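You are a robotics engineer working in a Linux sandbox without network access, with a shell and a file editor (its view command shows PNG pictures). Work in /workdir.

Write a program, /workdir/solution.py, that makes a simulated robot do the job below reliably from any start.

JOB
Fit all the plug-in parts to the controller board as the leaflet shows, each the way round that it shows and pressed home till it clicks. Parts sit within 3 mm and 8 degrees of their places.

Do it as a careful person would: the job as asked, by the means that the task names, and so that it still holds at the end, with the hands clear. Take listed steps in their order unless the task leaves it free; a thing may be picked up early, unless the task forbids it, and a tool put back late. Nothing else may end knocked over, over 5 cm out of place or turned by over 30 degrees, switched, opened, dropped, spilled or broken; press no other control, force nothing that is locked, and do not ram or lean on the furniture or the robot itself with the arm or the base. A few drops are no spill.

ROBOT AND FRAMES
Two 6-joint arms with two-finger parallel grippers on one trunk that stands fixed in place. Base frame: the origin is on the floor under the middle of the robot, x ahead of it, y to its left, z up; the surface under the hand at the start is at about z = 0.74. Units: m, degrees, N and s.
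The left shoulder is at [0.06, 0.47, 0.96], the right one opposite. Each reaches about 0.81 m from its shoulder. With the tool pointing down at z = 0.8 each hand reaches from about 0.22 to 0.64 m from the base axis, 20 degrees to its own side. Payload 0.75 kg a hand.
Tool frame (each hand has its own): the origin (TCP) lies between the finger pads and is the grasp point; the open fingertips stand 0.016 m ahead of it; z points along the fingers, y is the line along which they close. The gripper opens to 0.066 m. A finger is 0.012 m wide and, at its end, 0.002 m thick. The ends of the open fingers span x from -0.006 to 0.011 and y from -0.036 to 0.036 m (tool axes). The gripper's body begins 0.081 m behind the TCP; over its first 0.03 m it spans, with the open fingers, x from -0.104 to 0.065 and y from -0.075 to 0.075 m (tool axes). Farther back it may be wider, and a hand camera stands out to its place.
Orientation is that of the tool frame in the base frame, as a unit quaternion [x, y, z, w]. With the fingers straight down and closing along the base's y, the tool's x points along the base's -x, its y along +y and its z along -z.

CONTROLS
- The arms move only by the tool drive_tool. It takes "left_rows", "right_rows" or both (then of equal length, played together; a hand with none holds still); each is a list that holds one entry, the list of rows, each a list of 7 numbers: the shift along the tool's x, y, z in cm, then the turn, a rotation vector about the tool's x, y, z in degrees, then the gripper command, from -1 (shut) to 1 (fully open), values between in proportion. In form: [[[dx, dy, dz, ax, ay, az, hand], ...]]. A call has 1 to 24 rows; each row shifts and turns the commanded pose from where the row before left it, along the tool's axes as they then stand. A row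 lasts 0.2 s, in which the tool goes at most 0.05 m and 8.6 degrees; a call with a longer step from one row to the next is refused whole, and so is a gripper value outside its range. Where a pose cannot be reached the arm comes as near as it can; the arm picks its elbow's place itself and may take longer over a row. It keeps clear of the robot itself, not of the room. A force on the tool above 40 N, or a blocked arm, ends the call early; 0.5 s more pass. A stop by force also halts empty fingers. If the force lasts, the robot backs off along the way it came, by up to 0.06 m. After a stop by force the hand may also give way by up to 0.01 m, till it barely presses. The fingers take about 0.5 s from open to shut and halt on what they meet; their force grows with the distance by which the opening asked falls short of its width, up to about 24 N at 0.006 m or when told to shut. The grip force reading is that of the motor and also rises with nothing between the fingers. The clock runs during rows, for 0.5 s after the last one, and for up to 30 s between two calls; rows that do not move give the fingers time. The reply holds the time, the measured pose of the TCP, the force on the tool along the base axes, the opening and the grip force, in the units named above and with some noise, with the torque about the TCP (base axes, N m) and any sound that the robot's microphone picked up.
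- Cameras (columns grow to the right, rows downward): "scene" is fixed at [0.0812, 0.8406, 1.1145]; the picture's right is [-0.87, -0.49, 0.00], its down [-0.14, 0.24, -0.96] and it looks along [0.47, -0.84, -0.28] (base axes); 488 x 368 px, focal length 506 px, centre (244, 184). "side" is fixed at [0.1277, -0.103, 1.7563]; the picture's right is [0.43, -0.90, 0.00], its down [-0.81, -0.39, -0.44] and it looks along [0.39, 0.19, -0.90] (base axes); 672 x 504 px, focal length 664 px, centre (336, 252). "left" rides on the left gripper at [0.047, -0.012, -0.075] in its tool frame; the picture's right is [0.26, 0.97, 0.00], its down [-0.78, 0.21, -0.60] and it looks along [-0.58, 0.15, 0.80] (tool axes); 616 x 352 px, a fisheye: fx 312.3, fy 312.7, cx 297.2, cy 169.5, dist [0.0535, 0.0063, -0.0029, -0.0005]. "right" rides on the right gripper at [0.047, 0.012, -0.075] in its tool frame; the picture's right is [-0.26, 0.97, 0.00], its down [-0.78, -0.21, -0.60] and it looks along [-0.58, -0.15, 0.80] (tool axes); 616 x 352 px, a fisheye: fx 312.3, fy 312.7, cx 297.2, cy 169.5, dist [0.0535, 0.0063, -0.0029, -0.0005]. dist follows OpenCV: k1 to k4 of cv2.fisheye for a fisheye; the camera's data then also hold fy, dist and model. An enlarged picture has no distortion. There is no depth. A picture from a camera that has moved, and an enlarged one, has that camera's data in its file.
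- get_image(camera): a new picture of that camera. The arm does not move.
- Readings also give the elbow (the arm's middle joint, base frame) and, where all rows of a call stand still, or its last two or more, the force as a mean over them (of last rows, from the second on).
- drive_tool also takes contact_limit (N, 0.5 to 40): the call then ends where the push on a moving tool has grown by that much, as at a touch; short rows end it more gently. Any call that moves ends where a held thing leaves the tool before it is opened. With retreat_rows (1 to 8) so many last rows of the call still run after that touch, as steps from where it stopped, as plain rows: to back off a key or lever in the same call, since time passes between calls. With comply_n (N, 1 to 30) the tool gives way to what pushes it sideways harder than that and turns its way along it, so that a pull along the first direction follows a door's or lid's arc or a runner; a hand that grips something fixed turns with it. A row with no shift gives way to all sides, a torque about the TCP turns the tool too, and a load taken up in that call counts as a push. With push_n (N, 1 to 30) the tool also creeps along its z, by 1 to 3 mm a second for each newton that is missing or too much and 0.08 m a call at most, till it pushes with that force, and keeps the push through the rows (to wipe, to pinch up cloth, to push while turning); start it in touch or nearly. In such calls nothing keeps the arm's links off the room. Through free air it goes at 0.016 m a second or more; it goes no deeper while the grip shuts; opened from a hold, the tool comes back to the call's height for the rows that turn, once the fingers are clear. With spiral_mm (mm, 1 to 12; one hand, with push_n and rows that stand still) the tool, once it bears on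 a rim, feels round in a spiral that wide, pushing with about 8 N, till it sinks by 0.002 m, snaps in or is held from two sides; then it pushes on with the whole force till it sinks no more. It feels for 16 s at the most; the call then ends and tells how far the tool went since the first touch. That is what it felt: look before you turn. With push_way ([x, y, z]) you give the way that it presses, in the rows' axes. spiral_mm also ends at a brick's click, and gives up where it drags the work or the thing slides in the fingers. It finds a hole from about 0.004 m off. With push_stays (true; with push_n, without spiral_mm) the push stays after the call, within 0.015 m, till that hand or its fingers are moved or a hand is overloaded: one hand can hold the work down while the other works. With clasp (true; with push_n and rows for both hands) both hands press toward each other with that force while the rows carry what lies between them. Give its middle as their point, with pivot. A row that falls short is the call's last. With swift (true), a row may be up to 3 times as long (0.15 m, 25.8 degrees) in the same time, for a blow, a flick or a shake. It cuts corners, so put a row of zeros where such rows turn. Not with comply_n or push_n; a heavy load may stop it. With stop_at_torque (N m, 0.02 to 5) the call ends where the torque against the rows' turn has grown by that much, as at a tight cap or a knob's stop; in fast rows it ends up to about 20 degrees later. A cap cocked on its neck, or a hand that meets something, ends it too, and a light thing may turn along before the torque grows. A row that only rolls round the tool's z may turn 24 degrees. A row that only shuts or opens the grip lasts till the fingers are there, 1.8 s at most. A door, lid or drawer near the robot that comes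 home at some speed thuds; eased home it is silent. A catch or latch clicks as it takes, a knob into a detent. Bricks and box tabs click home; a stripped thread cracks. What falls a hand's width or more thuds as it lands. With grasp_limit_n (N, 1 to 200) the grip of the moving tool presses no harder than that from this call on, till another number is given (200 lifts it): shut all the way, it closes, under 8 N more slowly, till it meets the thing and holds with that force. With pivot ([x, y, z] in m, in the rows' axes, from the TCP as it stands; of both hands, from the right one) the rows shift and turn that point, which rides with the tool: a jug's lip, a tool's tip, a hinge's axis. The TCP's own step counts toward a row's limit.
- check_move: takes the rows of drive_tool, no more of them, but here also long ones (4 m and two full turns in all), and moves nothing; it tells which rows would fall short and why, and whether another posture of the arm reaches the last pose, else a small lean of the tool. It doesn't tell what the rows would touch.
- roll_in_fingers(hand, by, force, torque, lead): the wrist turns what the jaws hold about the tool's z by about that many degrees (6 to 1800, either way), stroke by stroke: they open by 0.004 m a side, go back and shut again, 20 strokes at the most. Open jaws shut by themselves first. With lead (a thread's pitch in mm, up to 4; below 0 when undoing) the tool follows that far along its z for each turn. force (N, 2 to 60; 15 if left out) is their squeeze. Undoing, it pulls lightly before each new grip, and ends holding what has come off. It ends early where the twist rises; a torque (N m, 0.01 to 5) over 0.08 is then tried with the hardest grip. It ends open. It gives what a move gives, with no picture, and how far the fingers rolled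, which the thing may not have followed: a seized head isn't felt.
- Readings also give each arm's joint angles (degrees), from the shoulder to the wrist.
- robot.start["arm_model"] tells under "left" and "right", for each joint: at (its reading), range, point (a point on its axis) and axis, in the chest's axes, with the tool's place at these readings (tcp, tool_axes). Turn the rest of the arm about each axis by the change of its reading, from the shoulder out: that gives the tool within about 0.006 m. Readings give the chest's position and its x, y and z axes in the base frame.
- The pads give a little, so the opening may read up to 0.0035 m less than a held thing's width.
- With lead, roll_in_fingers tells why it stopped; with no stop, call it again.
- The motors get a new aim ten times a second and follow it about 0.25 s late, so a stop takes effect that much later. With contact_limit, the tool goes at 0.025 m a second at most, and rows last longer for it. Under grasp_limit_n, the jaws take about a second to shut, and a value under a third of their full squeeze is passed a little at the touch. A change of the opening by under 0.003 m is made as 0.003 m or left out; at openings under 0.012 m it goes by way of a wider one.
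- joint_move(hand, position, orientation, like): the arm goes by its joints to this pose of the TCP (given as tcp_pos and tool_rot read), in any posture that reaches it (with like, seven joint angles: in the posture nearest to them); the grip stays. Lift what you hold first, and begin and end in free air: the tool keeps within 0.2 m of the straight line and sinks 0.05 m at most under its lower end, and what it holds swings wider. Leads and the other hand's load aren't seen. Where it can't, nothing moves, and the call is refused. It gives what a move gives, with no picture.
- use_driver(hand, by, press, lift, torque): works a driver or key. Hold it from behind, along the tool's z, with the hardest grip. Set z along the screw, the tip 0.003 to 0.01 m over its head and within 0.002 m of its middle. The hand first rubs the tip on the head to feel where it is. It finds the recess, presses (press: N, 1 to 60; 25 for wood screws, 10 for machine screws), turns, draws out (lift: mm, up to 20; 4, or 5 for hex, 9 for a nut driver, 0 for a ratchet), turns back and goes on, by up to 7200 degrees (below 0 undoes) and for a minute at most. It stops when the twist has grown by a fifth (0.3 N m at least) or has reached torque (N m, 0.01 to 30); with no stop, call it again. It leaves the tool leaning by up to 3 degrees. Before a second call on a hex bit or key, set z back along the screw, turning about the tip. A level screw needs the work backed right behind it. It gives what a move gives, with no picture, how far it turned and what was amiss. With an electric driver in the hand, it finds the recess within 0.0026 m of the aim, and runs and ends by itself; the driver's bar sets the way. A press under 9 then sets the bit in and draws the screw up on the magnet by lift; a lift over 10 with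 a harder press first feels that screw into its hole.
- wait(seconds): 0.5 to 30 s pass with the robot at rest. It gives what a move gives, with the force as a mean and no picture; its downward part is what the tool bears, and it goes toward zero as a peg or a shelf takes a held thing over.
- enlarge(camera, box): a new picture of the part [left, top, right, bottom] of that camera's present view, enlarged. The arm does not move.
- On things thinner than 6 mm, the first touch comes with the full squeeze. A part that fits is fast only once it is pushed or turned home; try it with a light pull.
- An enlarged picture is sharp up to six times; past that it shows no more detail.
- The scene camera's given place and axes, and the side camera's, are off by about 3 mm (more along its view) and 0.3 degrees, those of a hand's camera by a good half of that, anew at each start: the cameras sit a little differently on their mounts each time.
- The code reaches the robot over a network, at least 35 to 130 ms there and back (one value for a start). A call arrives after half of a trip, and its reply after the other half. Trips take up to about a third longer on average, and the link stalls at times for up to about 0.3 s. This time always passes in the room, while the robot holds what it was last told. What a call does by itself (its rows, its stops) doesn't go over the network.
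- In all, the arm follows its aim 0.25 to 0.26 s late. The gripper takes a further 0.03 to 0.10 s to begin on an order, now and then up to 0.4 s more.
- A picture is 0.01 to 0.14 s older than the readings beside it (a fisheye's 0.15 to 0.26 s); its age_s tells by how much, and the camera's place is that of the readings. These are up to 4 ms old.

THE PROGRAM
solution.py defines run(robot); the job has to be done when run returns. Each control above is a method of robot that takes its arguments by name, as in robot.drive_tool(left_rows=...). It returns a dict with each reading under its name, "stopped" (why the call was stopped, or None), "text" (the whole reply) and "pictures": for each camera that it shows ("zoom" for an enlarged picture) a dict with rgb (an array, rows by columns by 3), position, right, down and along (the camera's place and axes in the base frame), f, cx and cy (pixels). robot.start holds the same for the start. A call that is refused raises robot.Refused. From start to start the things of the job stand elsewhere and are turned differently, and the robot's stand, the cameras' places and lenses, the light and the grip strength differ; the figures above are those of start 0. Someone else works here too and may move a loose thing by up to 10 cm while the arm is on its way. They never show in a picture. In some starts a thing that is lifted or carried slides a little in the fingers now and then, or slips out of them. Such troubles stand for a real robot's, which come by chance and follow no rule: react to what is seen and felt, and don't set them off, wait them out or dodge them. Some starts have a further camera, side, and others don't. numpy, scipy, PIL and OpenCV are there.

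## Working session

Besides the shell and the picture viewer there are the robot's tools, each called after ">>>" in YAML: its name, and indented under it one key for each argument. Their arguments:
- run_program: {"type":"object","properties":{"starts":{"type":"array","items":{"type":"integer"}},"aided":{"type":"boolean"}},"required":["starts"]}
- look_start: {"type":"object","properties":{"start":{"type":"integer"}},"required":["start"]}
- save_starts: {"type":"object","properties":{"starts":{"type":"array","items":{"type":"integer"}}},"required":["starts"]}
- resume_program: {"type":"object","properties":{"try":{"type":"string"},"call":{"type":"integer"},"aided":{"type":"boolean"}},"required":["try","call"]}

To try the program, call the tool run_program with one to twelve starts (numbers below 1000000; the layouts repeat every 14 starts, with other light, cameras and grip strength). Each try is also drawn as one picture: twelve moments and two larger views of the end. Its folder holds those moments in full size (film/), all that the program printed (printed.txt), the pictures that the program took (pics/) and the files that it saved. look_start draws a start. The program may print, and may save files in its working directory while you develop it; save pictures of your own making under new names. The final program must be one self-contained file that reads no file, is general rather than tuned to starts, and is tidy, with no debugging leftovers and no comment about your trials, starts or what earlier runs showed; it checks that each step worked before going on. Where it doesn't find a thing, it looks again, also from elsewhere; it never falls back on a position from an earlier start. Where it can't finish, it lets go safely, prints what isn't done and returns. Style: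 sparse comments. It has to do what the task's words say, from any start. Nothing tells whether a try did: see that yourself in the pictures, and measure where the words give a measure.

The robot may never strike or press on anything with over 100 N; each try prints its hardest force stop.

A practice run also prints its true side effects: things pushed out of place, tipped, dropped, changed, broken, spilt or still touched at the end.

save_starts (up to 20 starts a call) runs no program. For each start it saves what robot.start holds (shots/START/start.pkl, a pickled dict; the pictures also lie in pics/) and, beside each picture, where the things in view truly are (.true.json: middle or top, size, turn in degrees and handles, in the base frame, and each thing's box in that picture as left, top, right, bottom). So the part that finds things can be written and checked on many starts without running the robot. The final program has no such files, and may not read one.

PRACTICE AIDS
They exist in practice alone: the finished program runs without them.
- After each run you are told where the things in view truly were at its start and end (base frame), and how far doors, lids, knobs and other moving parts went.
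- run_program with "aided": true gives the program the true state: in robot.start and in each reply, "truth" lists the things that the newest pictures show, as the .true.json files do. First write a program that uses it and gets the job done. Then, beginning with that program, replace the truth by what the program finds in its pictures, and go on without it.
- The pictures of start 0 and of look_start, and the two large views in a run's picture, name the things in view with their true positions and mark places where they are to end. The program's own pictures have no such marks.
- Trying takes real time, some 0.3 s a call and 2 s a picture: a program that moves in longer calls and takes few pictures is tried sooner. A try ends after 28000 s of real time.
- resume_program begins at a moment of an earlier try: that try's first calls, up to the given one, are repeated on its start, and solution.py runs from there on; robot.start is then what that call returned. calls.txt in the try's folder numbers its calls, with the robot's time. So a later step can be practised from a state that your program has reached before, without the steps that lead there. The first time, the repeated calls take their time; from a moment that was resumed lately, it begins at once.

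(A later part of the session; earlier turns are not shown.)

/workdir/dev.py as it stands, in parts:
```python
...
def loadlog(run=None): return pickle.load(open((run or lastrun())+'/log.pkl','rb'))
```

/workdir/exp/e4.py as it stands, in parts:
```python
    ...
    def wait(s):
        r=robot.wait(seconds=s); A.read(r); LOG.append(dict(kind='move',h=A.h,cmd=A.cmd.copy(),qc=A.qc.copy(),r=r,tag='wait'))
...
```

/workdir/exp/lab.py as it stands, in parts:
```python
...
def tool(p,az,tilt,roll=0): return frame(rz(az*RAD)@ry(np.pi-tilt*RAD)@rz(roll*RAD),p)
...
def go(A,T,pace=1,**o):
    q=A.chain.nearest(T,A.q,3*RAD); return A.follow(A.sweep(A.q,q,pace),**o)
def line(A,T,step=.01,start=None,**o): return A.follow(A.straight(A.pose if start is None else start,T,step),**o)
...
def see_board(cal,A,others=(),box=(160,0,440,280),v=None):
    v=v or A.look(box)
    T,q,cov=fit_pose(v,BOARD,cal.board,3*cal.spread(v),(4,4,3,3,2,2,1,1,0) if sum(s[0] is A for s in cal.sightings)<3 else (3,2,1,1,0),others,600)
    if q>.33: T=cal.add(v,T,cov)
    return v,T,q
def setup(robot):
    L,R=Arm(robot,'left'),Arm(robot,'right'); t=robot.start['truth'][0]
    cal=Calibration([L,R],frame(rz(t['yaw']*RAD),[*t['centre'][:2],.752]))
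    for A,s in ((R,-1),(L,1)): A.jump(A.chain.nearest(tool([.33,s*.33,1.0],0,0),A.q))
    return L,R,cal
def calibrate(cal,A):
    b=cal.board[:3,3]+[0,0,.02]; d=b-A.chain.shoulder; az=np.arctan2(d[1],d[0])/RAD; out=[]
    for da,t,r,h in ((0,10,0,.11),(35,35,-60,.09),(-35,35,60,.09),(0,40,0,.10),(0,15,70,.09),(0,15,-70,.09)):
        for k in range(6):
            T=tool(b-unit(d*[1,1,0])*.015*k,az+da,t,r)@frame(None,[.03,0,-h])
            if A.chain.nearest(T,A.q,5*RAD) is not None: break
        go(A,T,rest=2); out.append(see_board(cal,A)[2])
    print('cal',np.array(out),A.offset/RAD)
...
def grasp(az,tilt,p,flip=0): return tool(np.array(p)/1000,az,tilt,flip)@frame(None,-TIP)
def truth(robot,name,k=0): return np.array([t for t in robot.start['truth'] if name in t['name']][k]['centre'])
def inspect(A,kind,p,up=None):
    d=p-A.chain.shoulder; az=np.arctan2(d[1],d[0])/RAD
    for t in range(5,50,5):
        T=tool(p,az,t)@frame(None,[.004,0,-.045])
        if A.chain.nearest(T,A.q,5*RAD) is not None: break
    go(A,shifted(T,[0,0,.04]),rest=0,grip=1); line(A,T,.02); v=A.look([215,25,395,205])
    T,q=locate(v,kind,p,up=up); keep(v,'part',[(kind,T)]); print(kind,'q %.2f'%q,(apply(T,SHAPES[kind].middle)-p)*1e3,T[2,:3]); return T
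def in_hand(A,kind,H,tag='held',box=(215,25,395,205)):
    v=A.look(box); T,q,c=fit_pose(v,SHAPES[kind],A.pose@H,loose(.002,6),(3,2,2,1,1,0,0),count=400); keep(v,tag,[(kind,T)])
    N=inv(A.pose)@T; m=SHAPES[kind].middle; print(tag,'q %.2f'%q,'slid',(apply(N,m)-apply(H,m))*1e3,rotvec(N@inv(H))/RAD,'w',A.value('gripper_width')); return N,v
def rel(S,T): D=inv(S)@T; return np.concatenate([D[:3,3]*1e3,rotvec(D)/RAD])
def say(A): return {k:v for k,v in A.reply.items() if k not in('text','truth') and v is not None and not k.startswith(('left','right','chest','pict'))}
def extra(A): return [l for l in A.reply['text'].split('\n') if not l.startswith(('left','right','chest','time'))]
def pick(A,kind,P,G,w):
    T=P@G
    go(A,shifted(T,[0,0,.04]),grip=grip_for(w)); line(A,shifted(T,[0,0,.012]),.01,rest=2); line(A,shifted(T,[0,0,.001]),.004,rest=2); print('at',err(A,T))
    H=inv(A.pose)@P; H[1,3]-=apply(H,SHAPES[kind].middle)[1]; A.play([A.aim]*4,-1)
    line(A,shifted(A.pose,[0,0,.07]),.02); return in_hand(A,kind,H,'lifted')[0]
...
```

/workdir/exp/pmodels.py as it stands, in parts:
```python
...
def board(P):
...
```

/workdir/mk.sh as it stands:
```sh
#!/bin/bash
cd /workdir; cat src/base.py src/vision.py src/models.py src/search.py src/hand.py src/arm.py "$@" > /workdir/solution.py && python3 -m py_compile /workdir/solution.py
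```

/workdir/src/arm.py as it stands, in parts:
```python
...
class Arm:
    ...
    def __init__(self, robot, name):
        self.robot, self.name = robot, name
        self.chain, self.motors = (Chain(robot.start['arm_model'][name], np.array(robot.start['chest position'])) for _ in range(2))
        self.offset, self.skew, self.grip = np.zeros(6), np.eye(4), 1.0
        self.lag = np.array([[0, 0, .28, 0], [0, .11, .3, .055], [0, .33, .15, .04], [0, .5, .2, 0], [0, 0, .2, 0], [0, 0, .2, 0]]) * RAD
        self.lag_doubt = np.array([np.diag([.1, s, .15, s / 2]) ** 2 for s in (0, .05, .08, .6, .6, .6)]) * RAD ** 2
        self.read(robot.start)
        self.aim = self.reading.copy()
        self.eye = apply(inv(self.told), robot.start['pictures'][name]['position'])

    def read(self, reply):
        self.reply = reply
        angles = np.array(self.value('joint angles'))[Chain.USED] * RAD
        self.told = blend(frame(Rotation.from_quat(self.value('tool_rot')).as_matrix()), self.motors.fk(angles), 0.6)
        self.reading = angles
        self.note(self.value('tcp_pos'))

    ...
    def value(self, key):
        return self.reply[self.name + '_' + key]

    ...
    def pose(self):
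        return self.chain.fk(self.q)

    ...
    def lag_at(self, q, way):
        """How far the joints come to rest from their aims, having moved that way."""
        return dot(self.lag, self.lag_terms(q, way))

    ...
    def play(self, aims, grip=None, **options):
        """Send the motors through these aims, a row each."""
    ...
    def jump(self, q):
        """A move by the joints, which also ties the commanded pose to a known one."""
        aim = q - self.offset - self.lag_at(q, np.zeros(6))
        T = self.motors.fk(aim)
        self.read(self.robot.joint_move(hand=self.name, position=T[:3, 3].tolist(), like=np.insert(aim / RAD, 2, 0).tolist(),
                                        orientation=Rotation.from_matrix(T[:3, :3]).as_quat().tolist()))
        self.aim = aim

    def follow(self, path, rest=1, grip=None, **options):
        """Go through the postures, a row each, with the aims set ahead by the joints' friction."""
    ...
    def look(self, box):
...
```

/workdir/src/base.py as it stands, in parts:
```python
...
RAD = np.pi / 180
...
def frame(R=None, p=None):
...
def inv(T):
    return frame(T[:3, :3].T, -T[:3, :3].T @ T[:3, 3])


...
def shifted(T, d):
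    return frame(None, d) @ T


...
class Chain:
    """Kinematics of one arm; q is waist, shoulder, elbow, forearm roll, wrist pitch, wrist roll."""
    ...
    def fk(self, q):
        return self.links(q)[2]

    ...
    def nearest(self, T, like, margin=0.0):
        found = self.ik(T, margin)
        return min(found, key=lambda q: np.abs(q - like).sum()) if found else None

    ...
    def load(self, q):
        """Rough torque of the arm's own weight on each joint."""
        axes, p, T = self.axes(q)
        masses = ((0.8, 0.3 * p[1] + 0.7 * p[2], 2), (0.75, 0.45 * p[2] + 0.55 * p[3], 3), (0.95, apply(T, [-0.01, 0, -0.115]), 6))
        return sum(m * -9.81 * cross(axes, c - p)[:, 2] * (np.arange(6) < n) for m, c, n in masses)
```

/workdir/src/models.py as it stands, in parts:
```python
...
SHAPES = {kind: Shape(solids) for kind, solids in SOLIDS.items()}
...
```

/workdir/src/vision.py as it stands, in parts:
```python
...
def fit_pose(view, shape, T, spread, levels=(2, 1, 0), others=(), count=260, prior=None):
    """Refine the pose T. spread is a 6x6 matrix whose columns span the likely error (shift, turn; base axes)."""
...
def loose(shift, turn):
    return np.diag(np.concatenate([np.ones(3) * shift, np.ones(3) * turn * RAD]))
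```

```bash
cd /workdir
cat > exp/e9.py <<'EOF'
def main(robot):
    L,R,cal=setup(robot); A=L
    T=tool([.565,.03,.86],0,35); go(A,T,rest=2); q0=A.chain.nearest(T,A.q)
    f=lambda a:' '.join('%5.2f'%x for x in a)
    for name,way in (('all',np.array([1,1,1,1,1,1.])),('rev',np.array([-1,1,1,-1,-1,-1.])),('we',np.array([1,0,1,0,0,0.]))):
        for n,amp in ((1,1.5),(3,1.5),(1,.6)):
            E=[];D=[]
            for k in range(5):
                back=q0-way*amp*RAD
                aims=[back-A.lag_at(q0,-way)]*2+[q0-way*amp*RAD*(1-(i+1)/n)-A.lag_at(q0,way) for i in range(n)]
                A.play(aims+aims[-1:]); E.append((A.q-q0)/RAD); a=A.q
                if name!='we':
                    e2=np.eye(6)[1]; mid=a-A.lag_at(q0,0*way); A.play([mid*(1-e2)+e2*(a+x*RAD-A.lag_at(q0,e2)) for x in (0,.2,.4,.6,.6)]); D.append((A.q-a)/RAD)
            print(name,n,amp,'mean',f(np.mean(E,0)),'sd',f(np.std(E,0)),*(['| down',f(np.mean(D,0)),'sd',f(np.std(D,0))] if D else []))
EOF
./mk.sh exp/lab.py exp/e9.py
```

```text
(no output)
```

>>> run_program:
  starts: [0]
  aided: true

```text
start 0: the program ran to its end; ended at 135 s after 78 calls; force stops 0; side effects: none; picture: runs/017_start0/film.png
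truly, at the start (base frame, m): controller board middle [0.559, 0.03, 0.772], turned -90.0 degrees; red driver module middle [0.631, 0.382, 0.759], turned 159.0 degrees; heat sink middle [0.547, 0.268, 0.76], turned 129.0 degrees; green terminal plug middle [0.445, 0.16, 0.758], turned -56.0 degrees; purple driver module middle [0.617, 0.273, 0.759], turned 42.0 degrees; heat sink middle [0.673, 0.327, 0.76], turned 122.0 degrees; green terminal plug middle [0.424, 0.044, 0.758], turned 131.0 degrees; blue driver module middle [0.513, 0.221, 0.759], turned -23.0 degrees; heat sink middle [0.611, 0.216, 0.76], turned 135.0 degrees; green terminal plug middle [0.442, 0.112, 0.758], turned 76.0 degrees; yellow driver module middle [0.673, 0.24, 0.759], turned 44.0 degrees; heat sink middle [0.643, 0.169, 0.76], turned -150.0 degrees; green terminal plug middle [0.428, 0.276, 0.758], turned -90.0 degrees; teal processor module middle [0.614, -0.166, 0.759], turned 124.0 degrees; white regulator module middle [0.646, -0.303, 0.761], turned -125.0 degrees; orange relay middle [0.509, -0.191, 0.76], turned 132.0 degrees
truly, at the end (base frame, m): controller board middle [0.559, 0.03, 0.772], turned -90.0 degrees; red driver module middle [0.631, 0.382, 0.759], turned 159.0 degrees; heat sink middle [0.547, 0.268, 0.76], turned 129.0 degrees; green terminal plug middle [0.445, 0.16, 0.758], turned -56.0 degrees; purple driver module middle [0.617, 0.273, 0.759], turned 42.0 degrees; heat sink middle [0.673, 0.327, 0.76], turned 122.0 degrees; green terminal plug middle [0.424, 0.044, 0.758], turned 131.0 degrees; blue driver module middle [0.513, 0.221, 0.759], turned -23.0 degrees; heat sink middle [0.611, 0.216, 0.76], turned 135.0 degrees; green terminal plug middle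 [0.442, 0.112, 0.758], turned 76.0 degrees; yellow driver module middle [0.673, 0.24, 0.759], turned 44.0 degrees; heat sink middle [0.643, 0.169, 0.76], turned -150.0 degrees; green terminal plug middle [0.428, 0.276, 0.758], turned -90.0 degrees; teal processor module middle [0.614, -0.166, 0.759], turned 124.0 degrees; white regulator module middle [0.646, -0.303, 0.761], turned -125.0 degrees; orange relay middle [0.509, -0.191, 0.76], turned 132.0 degrees
all 1 1.5 mean  0.05  0.73 -1.07  0.16  0.36 -0.11 sd  0.08  0.44  0.88  0.18  0.50  0.26 | down  0.01  1.20 -0.78  0.05  0.17  0.01 sd  0.02  0.10  0.16  0.06  0.22  0.16
all 3 1.5 mean -0.21  0.87 -1.06  0.23  0.22 -0.27 sd  0.04  0.29  0.57  0.21  0.38  0.30 | down -0.01  1.33 -0.94  0.17  0.11 -0.11 sd  0.01  0.15  0.17  0.09  0.20  0.09
all 1 0.6 mean -0.21  0.62 -0.58  0.09 -0.24 -0.17 sd  0.06  0.17  0.38  0.12  0.28  0.12 | down -0.01  1.52 -1.19  0.13  0.21 -0.17 sd  0.03  0.22  0.33  0.06  0.23  0.09
rev 1 1.5 mean -0.28  0.71 -0.64  0.02 -0.06 -0.16 sd  0.04  0.11  0.21  0.13  0.07  0.12 | down -0.00  1.18 -0.53 -0.06 -0.39 -0.02 sd  0.02  0.14  0.29  0.10  0.33  0.11
rev 3 1.5 mean -0.07  0.39 -0.02 -0.27 -0.51  0.35 sd  0.01  0.20  0.44  0.06  0.30  0.18 | down -0.02  1.17 -0.29 -0.04 -0.52 -0.07 sd  0.02  0.19  0.29  0.06  0.36  0.10
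rev 1 0.6 mean -0.12  0.39  0.48 -0.20 -0.83 -0.05 sd  0.05  0.17  0.45  0.10  0.24  0.12 | down -0.01  0.83  0.14 -0.14 -0.92  0.03 sd  0.02  0.19  0.28  0.10  0.22  0.09
we 1 1.5 mean -0.01  0.78  0.54 -0.21 -1.00  0.08 sd  0.05  0.16  0.29  0.12  0.21  0.08
we 3 1.5 mean -0.22  0.51  0.15 -0.18 -0.74  0.02 sd  0.07  0.10  0.27  0.12  0.11  0.09
we 1 0.6 mean -0.18  0.40  0.42 -0.27 -0.88 -0.02 sd  0.07  0.03  0.46  0.14  0.30  0.13
```

```bash
cd /workdir && cat > tmp/fr.py <<'EOF'
exec(open('dev.py').read())
L=[l for l in loadlog('runs/017_start0') if l['kind']=='move' and l['h']=='left']
st=pickle.load(open('shots/0/start.pkl','rb')); ch=Chain(st['arm_model']['left'],np.array(st['chest position']))
f=lambda a:' '.join('%5.2f'%x for x in a)
print(L[0]['q']/RAD)
for l in L[1:11]+L[31:37]+L[61:66]:
    raw=np.array(l['r']['left_joint angles'])[Chain.USED]; A=ch.fk(l['aims'][-1]); T=ch.fk(raw*RAD)
    print('aim',f(l['aims'][-1]/RAD-L[1]['aims'][-1]/RAD),'| raw',f(raw-L[1]['aims'][-1]/RAD),'| ik-raw',f((l['q']/RAD-raw)[[1,2,4]]),'| F',l['r']['left_ft_force'])
EOF
python3 tmp/fr.py
```

```text
[ 48.5766  59.9045  36.7401 -29.1561  61.2942  57.4402]
aim  0.00  0.00  0.00  0.00  0.00  0.00 | raw -0.10  0.07  1.68 -0.03 -0.62  0.07 | ik-raw -0.05  0.04 -0.02 | F [-1.1, 2.2, 0.7]
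aim -0.10  0.63 -0.03 -0.24 -0.36  0.14 | raw -0.10  1.17  1.08  0.07 -0.42  0.07 | ik-raw -0.04  0.12 -0.04 | F [-3.7, 4.9, 0.9]
aim  0.00  0.00  0.00  0.00  0.00  0.00 | raw -0.00  0.57  0.38 -0.03 -0.02 -0.33 | ik-raw -0.05  0.04 -0.05 | F [0.6, -0.3, 0.6]
aim -0.09  1.13 -1.34 -0.19  0.21 -0.35 | raw -0.00  1.87 -0.52  0.07  0.28 -0.33 | ik-raw -0.09  0.11 -0.07 | F [-5.1, 5.5, 1.0]
aim  0.00  0.00  0.00  0.00  0.00  0.00 | raw -0.10  1.37 -0.92  0.37  0.88 -0.63 | ik-raw -0.03 -0.08  0.04 | F [0.5, -1.1, 1.5]
aim -0.13  1.95 -2.76  0.19  1.20 -0.64 | raw -0.10  2.67 -2.12  0.37  1.38 -0.53 | ik-raw -0.14  0.40 -0.20 | F [-4.2, 4.2, -0.1]
aim  0.00  0.00  0.00  0.00  0.00  0.00 | raw -0.30  0.97 -0.02  0.37  0.08 -0.43 | ik-raw  0.01 -0.11  0.10 | F [-1.4, 2.2, 0.9]
aim -0.28  1.59 -1.88  0.19  0.45 -0.39 | raw -0.30  2.47 -1.52  0.47  0.78 -0.63 | ik-raw -0.13  0.38 -0.21 | F [-2.7, 2.8, 0.5]
aim  0.00  0.00  0.00  0.00  0.00  0.00 | raw -0.20  0.77 -0.02  0.17  0.18 -0.23 | ik-raw -0.04  0.14 -0.09 | F [1.4, -1.1, 1.2]
aim -0.26  1.34 -1.64 -0.03  0.37 -0.17 | raw -0.20  1.87 -0.82  0.27 -0.12 -0.43 | ik-raw -0.04  0.10 -0.04 | F [0.8, -1.0, 0.4]
aim -0.43  0.00  0.00 -0.36  0.03 -0.34 | raw -0.40  0.77  0.38  0.07 -0.32 -0.43 | ik-raw -0.19  0.35 -0.14 | F [-0.8, 1.2, 1.1]
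aim -0.43  1.19 -1.02 -0.20 -0.18 -0.28 | raw -0.40  1.77  0.08  0.07 -0.82 -0.43 | ik-raw -0.05 -0.01  0.00 | F [-1.7, 1.9, 1.2]
aim -0.43  0.00  0.00 -0.36  0.03 -0.34 | raw -0.50  0.87  0.48 -0.13 -0.32 -0.53 | ik-raw  0.01 -0.01  0.02 | F [-5.7, 5.5, -0.1]
aim -0.53  1.49 -1.28 -0.30 -0.02 -0.55 | raw -0.50  2.27 -0.52 -0.13 -0.42 -0.63 | ik-raw -0.11  0.09 -0.04 | F [-3.5, 2.9, 1.3]
aim -0.43  0.00  0.00 -0.36  0.03 -0.34 | raw -0.60  0.77  0.38  0.27 -0.32 -0.43 | ik-raw -0.06  0.07  0.03 | F [1.3, -0.5, 1.5]
aim -0.55  1.32 -1.30  0.07 -0.01 -0.31 | raw -0.60  2.17 -0.32  0.27 -0.22 -0.43 | ik-raw -0.08  0.07 -0.04 | F [-6.4, 6.8, 0.4]
aim  0.00 -0.96  0.00 -0.18  0.01 -0.17 | raw -0.20  1.07  2.08 -0.23 -1.52 -0.03 | ik-raw -0.08 -0.02  0.03 | F [6.9, -8.1, -1.3]
aim  0.00 -0.96  0.00 -0.18  0.01 -0.17 | raw -0.10  0.87  1.28 -0.33 -0.82 -0.03 | ik-raw  0.00  0.06 -0.05 | F [1.9, -1.0, 0.0]
aim  0.00 -0.96  0.00 -0.18  0.01 -0.17 | raw -0.20  0.87  1.68 -0.13 -1.22 -0.23 | ik-raw -0.05  0.07 -0.07 | F [5.8, -6.7, -2.0]
aim  0.00 -0.96  0.00 -0.18  0.01 -0.17 | raw -0.20  0.77  1.78 -0.03 -1.22 -0.23 | ik-raw -0.19  0.41 -0.19 | F [3.1, -3.5, -1.7]
aim  0.00 -0.96  0.00 -0.18  0.01 -0.17 | raw -0.20  0.67  1.78 -0.33 -1.22 -0.03 | ik-raw -0.06  0.08 -0.07 | F [5.5, -6.0, -1.2]
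```

```bash
cd /workdir && cat > exp/e10.py <<'EOF'
def main(robot):
    L,R,cal=setup(robot); A=L; out=[]
    f=lambda a:' '.join('%5.1f'%x for x in a)
    def show(tag,q0):
        raw=np.array(A.value('joint angles'))[Chain.USED]; T=A.motors.fk(q0)
        out.append('%s %s | %s | %s'%(tag,f(raw-q0/RAD),f((A.value('tcp_pos')-T[:3,3])*1e3),f(A.value('ft_force'))))
    A.lag[:]=0
    for T in (tool([.45,.15,.86],0,20),tool([.565,.03,.86],0,35)):
        q0=A.chain.nearest(T,A.q); A.jump(q0); out.append(f(q0/RAD)); b=np.ones(6)*1.5*RAD
        for k in range(6): A.play([q0-b]*3+[q0]*2); show('rows',q0)
        for k in range(3): A.jump(q0-2*b); A.jump(q0); show('jump',q0)
        for k in range(4): A.play([q0+b*[1,-1,1,1,1,1]]*3+[q0]*2); show('back',q0)
        A.read(robot.wait(seconds=10)); show('wait',q0)
    open('out.txt','w').write('\n'.join(out))
EOF
./mk.sh exp/lab.py exp/e10.py
```

```text
(no output)
```

>>> run_program:
  starts: [0]
  aided: true

```text
start 0: the program ran to its end; ended at 72 s after 38 calls; force stops 0; side effects: none; picture: runs/018_start0/film.png
truly, at the start (base frame, m): controller board middle [0.559, 0.03, 0.772], turned -90.0 degrees; red driver module middle [0.631, 0.382, 0.759], turned 159.0 degrees; heat sink middle [0.547, 0.268, 0.76], turned 129.0 degrees; green terminal plug middle [0.445, 0.16, 0.758], turned -56.0 degrees; purple driver module middle [0.617, 0.273, 0.759], turned 42.0 degrees; heat sink middle [0.673, 0.327, 0.76], turned 122.0 degrees; green terminal plug middle [0.424, 0.044, 0.758], turned 131.0 degrees; blue driver module middle [0.513, 0.221, 0.759], turned -23.0 degrees; heat sink middle [0.611, 0.216, 0.76], turned 135.0 degrees; green terminal plug middle [0.442, 0.112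, 0.758], turned 76.0 degrees; yellow driver module middle [0.673, 0.24, 0.759], turned 44.0 degrees; heat sink middle [0.643, 0.169, 0.76], turned -150.0 degrees; green terminal plug middle [0.428, 0.276, 0.758], turned -90.0 degrees; teal processor module middle [0.614, -0.166, 0.759], turned 124.0 degrees; white regulator module middle [0.646, -0.303, 0.761], turned -125.0 degrees; orange relay middle [0.509, -0.191, 0.76], turned 132.0 degrees
truly, at the end (base frame, m): controller board middle [0.559, 0.03, 0.772], turned -90.0 degrees; red driver module middle [0.631, 0.382, 0.759], turned 159.0 degrees; heat sink middle [0.547, 0.268, 0.76], turned 129.0 degrees; green terminal plug middle [0.445, 0.16, 0.758], turned -56.0 degrees; purple driver module middle [0.617, 0.273, 0.759], turned 42.0 degrees; heat sink middle [0.673, 0.327, 0.76], turned 122.0 degrees; green terminal plug middle [0.424, 0.044, 0.758], turned 131.0 degrees; blue driver module middle [0.513, 0.221, 0.759], turned -23.0 degrees; heat sink middle [0.611, 0.216, 0.76], turned 135.0 degrees; green terminal plug middle [0.442, 0.112, 0.758], turned 76.0 degrees; yellow driver module middle [0.673, 0.24, 0.759], turned 44.0 degrees; heat sink middle [0.643, 0.169, 0.76], turned -150.0 degrees; green terminal plug middle [0.428, 0.276, 0.758], turned -90.0 degrees; teal processor module middle [0.614, -0.166, 0.759], turned 124.0 degrees; white regulator module middle [0.646, -0.303, 0.761], turned -125.0 degrees; orange relay middle [0.509, -0.191, 0.76], turned 132.0 degrees
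```

```bash
cd /workdir && cat $(ls -d runs/* | tail -1)/out.txt
```

```text
 44.8  28.0  91.9 -19.2  47.3  56.3
rows  -0.3   0.3   0.2   0.2  -0.2  -0.4 |  -0.1   3.1  -4.8 |   1.5  -0.8   1.3
rows   0.1   0.3   0.5  -0.2  -0.2   0.3 |  -1.8   1.9  -5.6 |  -0.4  -0.2   1.7
rows  -0.1   0.5   0.1  -0.1  -0.2  -0.1 |   0.3   2.4  -5.0 |   1.1  -0.1   2.6
rows  -0.3   0.5   0.1   0.4  -0.3  -0.7 |   0.4   2.5  -5.3 |   0.3  -0.3   0.7
rows  -0.3   0.5   0.0   0.3  -0.1  -0.4 |   0.6   2.7  -4.7 |   1.0   0.1   0.8
rows  -0.2   0.5   0.2  -0.0  -0.3  -0.1 |   0.4   2.3  -5.1 |  -0.1   0.7   1.6
jump  -0.0   0.3   0.0  -0.0  -0.2  -0.5 |   0.1   1.1  -3.4 |  -0.6   0.1   0.6
jump  -0.0   0.5  -0.2  -0.2  -0.0  -0.0 |   0.5   1.0  -3.8 |   0.3  -0.8   1.8
jump  -0.0   0.4   0.0  -0.0  -0.0  -0.3 |   0.0   1.8  -3.4 |  -0.2   0.1   1.1
back   0.3   0.4   1.1   0.2  -0.0   0.2 |  -7.2   3.4  -9.5 |  -2.7   2.8   0.3
back   0.4   0.6   0.7   0.3   0.5   0.3 |  -6.9   2.6  -9.6 |  -3.5   3.3  -0.2
back   0.4   0.5   0.9   0.3   0.1   0.5 |  -7.2   2.3  -9.5 |  -2.8   3.4   1.2
back   0.4   0.6   0.6   0.4   0.5   0.4 |  -7.3   2.2  -9.1 |  -3.3   3.9   0.9
wait   0.3   0.7   0.4   0.4   0.5   0.4 |  -5.6   1.6  -8.9 |  -0.8   1.5   0.3
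 48.4  60.2  36.2 -29.1  62.0  57.4
rows  -0.2   0.7   0.2   0.2   0.1  -0.5 |  -0.1   3.3  -9.8 |  -0.3  -0.7   2.3
rows  -0.1   0.8   0.3  -0.0   0.0  -0.4 |  -1.0   3.0 -10.8 |   1.7  -1.1   1.5
rows  -0.1   0.9   0.7  -0.1   0.0   0.0 |  -2.0   4.6 -14.1 |  -5.2   5.9   0.3
rows  -0.2   1.1  -0.5   0.3   0.4  -0.6 |  -0.2   2.7  -9.6 |  -1.5   1.4   0.9
rows  -0.1   1.5  -0.6   0.3   0.9  -0.4 |  -1.8   3.4 -13.7 |  -5.6   6.8  -0.4
rows  -0.1   1.5  -0.7   0.1   0.5  -0.4 |  -0.3   2.7 -13.3 |   2.9  -2.3   0.8
jump   0.1   0.8  -0.3   0.2   0.1  -0.7 |  -1.5   0.1  -7.7 |   0.3  -0.6   1.3
jump   0.1   0.6   0.3  -0.0  -0.3  -0.6 |  -1.5   0.5  -8.0 |   0.3  -0.2   0.1
jump   0.2   1.0  -0.7  -0.0   0.5  -0.5 |  -1.7  -0.2  -7.6 |  -0.1  -0.2   1.1
back   0.1   1.0   0.7   0.7   0.3  -0.1 |  -5.9   2.5 -17.2 |  -5.1   4.8   0.5
back   0.3   0.7   1.5   0.2   0.0   0.6 |  -7.2   2.7 -18.0 |  -4.2   5.4   0.2
back   0.2   0.8   1.6   0.2  -0.5   0.6 |  -5.7   2.5 -18.4 |   1.2  -1.7   0.2
back   0.1   0.9   0.4   0.3   0.0   0.0 |  -3.6   1.0 -13.5 |   1.5  -1.5   0.1
wait   0.1   1.0   0.5   0.2   0.0   0.0 |  -3.5   1.6 -15.0 |  -0.5   0.9  -0.6
```

```bash
cd /workdir
python3 - <<'EOF'
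s=open('/workdir/src/arm.py').read()
s=s.replace("[[0, 0, .28, 0], [0, .11, .3, .055], [0, .33, .15, .04], [0, .5, .2, 0], [0, 0, .2, 0], [0, 0, .2, 0]]","[[0, 0, .28, 0], [0, .12, .25, .05], [0, .17, .18, .04], [0, .5, .15, 0], [0, .1, .2, 0], [0, 0, .25, 0]]")
open('/workdir/src/arm.py','w').write(s)
EOF
cat >> exp/lab.py <<'EOF'
OUT=[]
def out(*a): OUT.append(' '.join(str(x) for x in a)); open('out.txt','w').write('\n'.join(OUT)+'\n')
f1=lambda a:' '.join('%5.1f'%x for x in a)
EOF
cat > exp/e11.py <<'EOF'
def enter(A,S,H,depth,pre):
    "S: seat pose; depth: seat to rim"
    at=lambda d:shifted(S@inv(H),d)
    line(A,at([0,0,depth+.010]),.006,rest=1); bias=np.zeros(3)
    line(A,at([0,0,depth+.003]),.003,start=at([0,0,depth+.010]),rest=1); s='  '
    z=depth-pre
    for k in range(14):
        e=(A.pose@H)[:3,3]-S[:3,3]; s+='(%.1f %.1f %.1f %.0f)'%(*rel(S,A.pose@H)[:3],A.value('ft_force')[2])
        if e[2]<depth-.0012: break
        bias[:2]-=.7*e[:2]
        if k and e[2]>depth+.0001: z-=.0015
        goal=at(bias+[0,0,z])
        A.follow([A.chain.nearest(goal,A.q)],rest=1)
    out(s); return bias
def main(robot):
    L,R,cal=setup(robot); calibrate(cal,L); A=L
    kind='blue driver'; P=inspect(A,kind,truth(robot,kind),Z)
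    S=cal.board@frame(None,[0,.006,.02405])
    H=pick(A,kind,P,grasp(90,35,[0,0,7.5]),.036)
    go(A,shifted(S@inv(H),[0,0,.05]))
    for k in range(8):
        line(A,shifted(S@inv(H),[0,0,.02]),.01,rest=2); see_board(cal,A,[(SHAPES[kind],A.pose@H)])
        v=A.look((215,25,395,205)); T,q,c=fit_pose(v,SHAPES[kind],A.pose@H,loose(.002,6),(3,2,2,1,1,0,0),count=400); H=inv(A.pose)@T
        bias=enter(A,S,H,.006,(.002,.004)[k%2])
        if k<7: line(A,shifted(S@inv(H),[0,0,.012]),.003,rest=1)
    for z in (2,-2,-6,-10,-15,-20,-25,-30):
        A.follow([A.chain.nearest(shifted(S@inv(H),bias+[0,0,z/1000]),A.q)],rest=1); out(z,f1(rel(S,A.pose@H)),A.value('ft_force'),extra(A),say(A))
        if extra(A): break
    H,v=in_hand(A,kind,H,'down'); print(rel(S,A.pose@H))
EOF
./mk.sh exp/lab.py exp/e11.py
```

```text
(no output)
```

>>> run_program:
  starts: [0]
  aided: true

```text
start 0: the program ran to its end; ended at 220 s after 192 calls; force stops 1, the hardest at 40 N; side effects: cb driver2 is still touched; picture: runs/019_start0/film.png
truly, at the start (base frame, m): controller board middle [0.559, 0.03, 0.772], turned -90.0 degrees; red driver module middle [0.631, 0.382, 0.759], turned 159.0 degrees; heat sink middle [0.547, 0.268, 0.76], turned 129.0 degrees; green terminal plug middle [0.445, 0.16, 0.758], turned -56.0 degrees; purple driver module middle [0.617, 0.273, 0.759], turned 42.0 degrees; heat sink middle [0.673, 0.327, 0.76], turned 122.0 degrees; green terminal plug middle [0.424, 0.044, 0.758], turned 131.0 degrees; blue driver module middle [0.513, 0.221, 0.759], turned -23.0 degrees; heat sink middle [0.611, 0.216, 0.76], turned 135.0 degrees; green terminal plug middle [0.442, 0.112, 0.758], turned 76.0 degrees; yellow driver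 module middle [0.673, 0.24, 0.759], turned 44.0 degrees; heat sink middle [0.643, 0.169, 0.76], turned -150.0 degrees; green terminal plug middle [0.428, 0.276, 0.758], turned -90.0 degrees; teal processor module middle [0.614, -0.166, 0.759], turned 124.0 degrees; white regulator module middle [0.646, -0.303, 0.761], turned -125.0 degrees; orange relay middle [0.509, -0.191, 0.76], turned 132.0 degrees
truly, at the end (base frame, m): controller board middle [0.559, 0.03, 0.772], turned -90.0 degrees; red driver module middle [0.631, 0.382, 0.759], turned 159.0 degrees; heat sink middle [0.547, 0.268, 0.76], turned 129.0 degrees; green terminal plug middle [0.445, 0.16, 0.758], turned -56.0 degrees; purple driver module middle [0.617, 0.273, 0.759], turned 41.0 degrees; heat sink middle [0.673, 0.327, 0.76], turned 122.0 degrees; green terminal plug middle [0.425, 0.044, 0.758], turned 131.0 degrees; blue driver module middle [0.565, 0.03, 0.787], turned -90.0 degrees; heat sink middle [0.611, 0.216, 0.76], turned 135.0 degrees; green terminal plug middle [0.442, 0.112, 0.758], turned 76.0 degrees; yellow driver module middle [0.673, 0.24, 0.759], turned 44.0 degrees; heat sink middle [0.643, 0.169, 0.76], turned -150.0 degrees; green terminal plug middle [0.428, 0.276, 0.758], turned -90.0 degrees; teal processor module middle [0.614, -0.167, 0.759], turned 124.0 degrees; white regulator module middle [0.646, -0.303, 0.761], turned -125.0 degrees; orange relay middle [0.509, -0.191, 0.76], turned 132.0 degrees
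cal [0.58 0.53 0.53 0.5  0.56 0.54] [ 0.22  0.08  0.06 -1.68  0.87 -0.94]
blue driver q 0.60 [-0.47 -0.06  0.  ] [ 0.03 -0.01  1.  ]
at [-0.23 -0.32  2.44 -0.21 -0.01 -0.02]
lifted q 0.48 slid [-0.47  0.1  -0.33] [-2.32 -0.29  0.93] w 0.0224
down q 0.36 slid [ 0.2  -0.   -3.04] [-0.02 -6.48  0.27] w 0.0224
[ 0.32 -0.02  3.33  7.62  0.26  0.37]
```

```bash
cd /workdir && cat $(ls -d runs/* | tail -1)/out.txt
```

```text
  (0.7 -0.0 10.8 1)(0.0 1.2 7.1 2)(0.1 1.0 6.6 3)(0.1 1.2 6.0 7)(0.3 0.7 6.3 -0)(0.0 0.2 5.7 4)(0.0 0.1 5.7 4)(0.0 0.1 5.7 5)(-0.0 0.3 5.3 6)(0.1 0.3 5.3 6)(0.1 0.3 5.3 6)(0.1 0.2 5.3 6)(0.1 0.2 5.3 5)(0.1 0.2 5.3 5)
  (2.0 -0.4 12.1 1)(0.0 0.2 6.6 4)(0.1 1.1 5.9 5)(0.2 1.2 5.8 7)(0.1 0.8 5.8 5)(-0.0 0.8 5.9 3)(0.1 0.8 6.0 2)(-0.0 -0.1 5.8 -1)(-0.1 0.0 5.3 4)(0.1 0.2 5.3 4)(0.0 0.2 5.4 0)(0.0 0.1 5.4 1)(0.0 0.1 5.4 -0)(0.1 0.1 5.4 1)
  (2.7 -0.3 11.3 2)(0.1 0.7 6.1 4)(0.1 0.6 6.1 0)(0.1 0.6 6.2 -0)(0.0 0.4 6.3 -1)(0.0 0.8 5.6 7)(-0.0 0.7 5.8 3)(-0.1 -0.3 5.6 2)(-0.1 -0.3 5.5 2)(0.0 -0.2 5.5 4)(-0.0 -0.2 5.4 4)(-0.0 -0.2 5.5 5)(-0.0 -0.2 5.5 5)(-0.0 -0.1 5.5 5)
  (0.7 -1.8 8.2 1)(0.5 0.8 5.5 9)(0.4 0.6 5.8 0)(0.4 0.6 5.7 4)(0.5 0.6 5.6 5)(0.4 0.5 5.7 -0)(0.4 0.5 5.8 -1)(0.3 0.5 5.8 0)(0.3 0.4 5.8 -2)(0.3 0.4 5.9 -2)(0.2 -0.9 6.5 -2)(0.2 -0.9 6.3 4)(0.3 -0.2 5.5 5)(0.3 0.2 5.1 7)
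  (-0.0 -0.5 8.7 1)(0.2 0.2 6.2 3)(0.4 0.6 5.7 7)(0.5 0.6 5.9 4)(0.5 0.4 6.0 -1)(0.5 0.5 5.9 3)(0.5 0.5 5.8 6)(0.4 0.2 5.7 2)(0.2 0.3 5.7 0)(0.2 0.2 5.7 0)(0.2 -1.1 6.1 -1)(0.2 -1.2 6.1 5)(0.2 -1.1 6.1 3)(0.3 -0.7 5.6 4)
  (0.8 -1.1 9.3 2)(0.1 -0.3 5.8 3)(0.2 -0.1 5.7 4)(0.2 0.0 5.7 4)(0.2 0.1 5.6 5)(0.2 0.3 5.4 3)(0.2 0.2 5.3 3)(0.3 0.3 5.3 6)(0.2 0.2 5.4 3)(0.3 0.3 5.3 5)(0.3 0.3 5.3 5)(0.3 0.3 5.2 4)(0.3 0.3 5.2 6)(0.3 0.3 5.2 7)
  (0.1 -1.9 7.7 2)(0.1 -0.1 6.6 3)(0.3 0.9 5.7 4)(0.3 0.9 5.6 6)(0.3 0.9 5.7 4)(0.3 0.8 5.9 -0)(0.3 0.6 5.6 4)(0.2 0.2 5.5 4)(0.1 0.0 5.2 3)(0.1 0.2 5.2 5)(0.1 -0.1 5.3 2)(0.2 0.0 5.1 6)(0.1 -0.1 5.2 1)(0.1 -0.1 5.1 3)
  (-1.5 -2.1 6.2 1)(0.1 0.7 5.3 6)(0.2 0.7 5.2 5)(0.2 0.8 5.3 6)(0.2 0.7 5.3 5)(0.2 0.7 5.4 -1)(0.2 0.7 5.3 3)(0.3 0.6 5.3 2)(0.2 0.6 5.3 3)(0.2 0.6 5.3 3)(0.2 -0.2 5.8 -2)(0.2 -0.6 6.0 -0)(0.2 -0.7 5.8 2)(-0.1 -1.0 6.1 3)
2  -0.1  -0.9   6.0   0.2  -0.0  -0.1 [-5.2, 5.1, 3.6] [] {'time': 213.4}
-2   0.2   0.1   5.2   0.3  -0.2   0.3 [-6.4, 5.4, 5.5] [] {'time': 214.5}
-6   0.3   0.5   4.8   0.4  -0.1   0.3 [-6.6, 5.8, 11.5] [] {'time': 215.5}
-10   0.2   0.6   4.7   0.5  -0.0   0.3 [-8.6, 6.0, 13.3] [] {'time': 216.5}
-15   0.7   0.9   3.5   1.0  -0.0   0.3 [-12.4, 8.2, 18.3] [] {'time': 217.6}
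-20   0.7   1.4   1.9   1.2   0.0   0.3 [-17.8, 12.8, 22.4] [] {'time': 218.7}
-25   0.5   1.3   0.8   1.1   0.1   0.2 [-2.2, -0.1, 5.3] ['stops so far: 1, the hardest at 40 N', 'stopped in row 2 (left hand): the force on the tool passed its limit at 40 N (the readings are from after the stop); the commanded pose is now the measured one'] {'stopped': 'stopped in row 2 (left hand): the force on the tool passed its limit at 40 N (the readings are from after the stop); the commanded pose is now the measured one', 'time': 219.8, 'stops so far': '1, the hardest at 40 N', 'stopped in row 2 (left hand)': 'the force on the tool passed its limit at 40 N (the readings are from after the stop); the commanded pose is now the measured one'}
```

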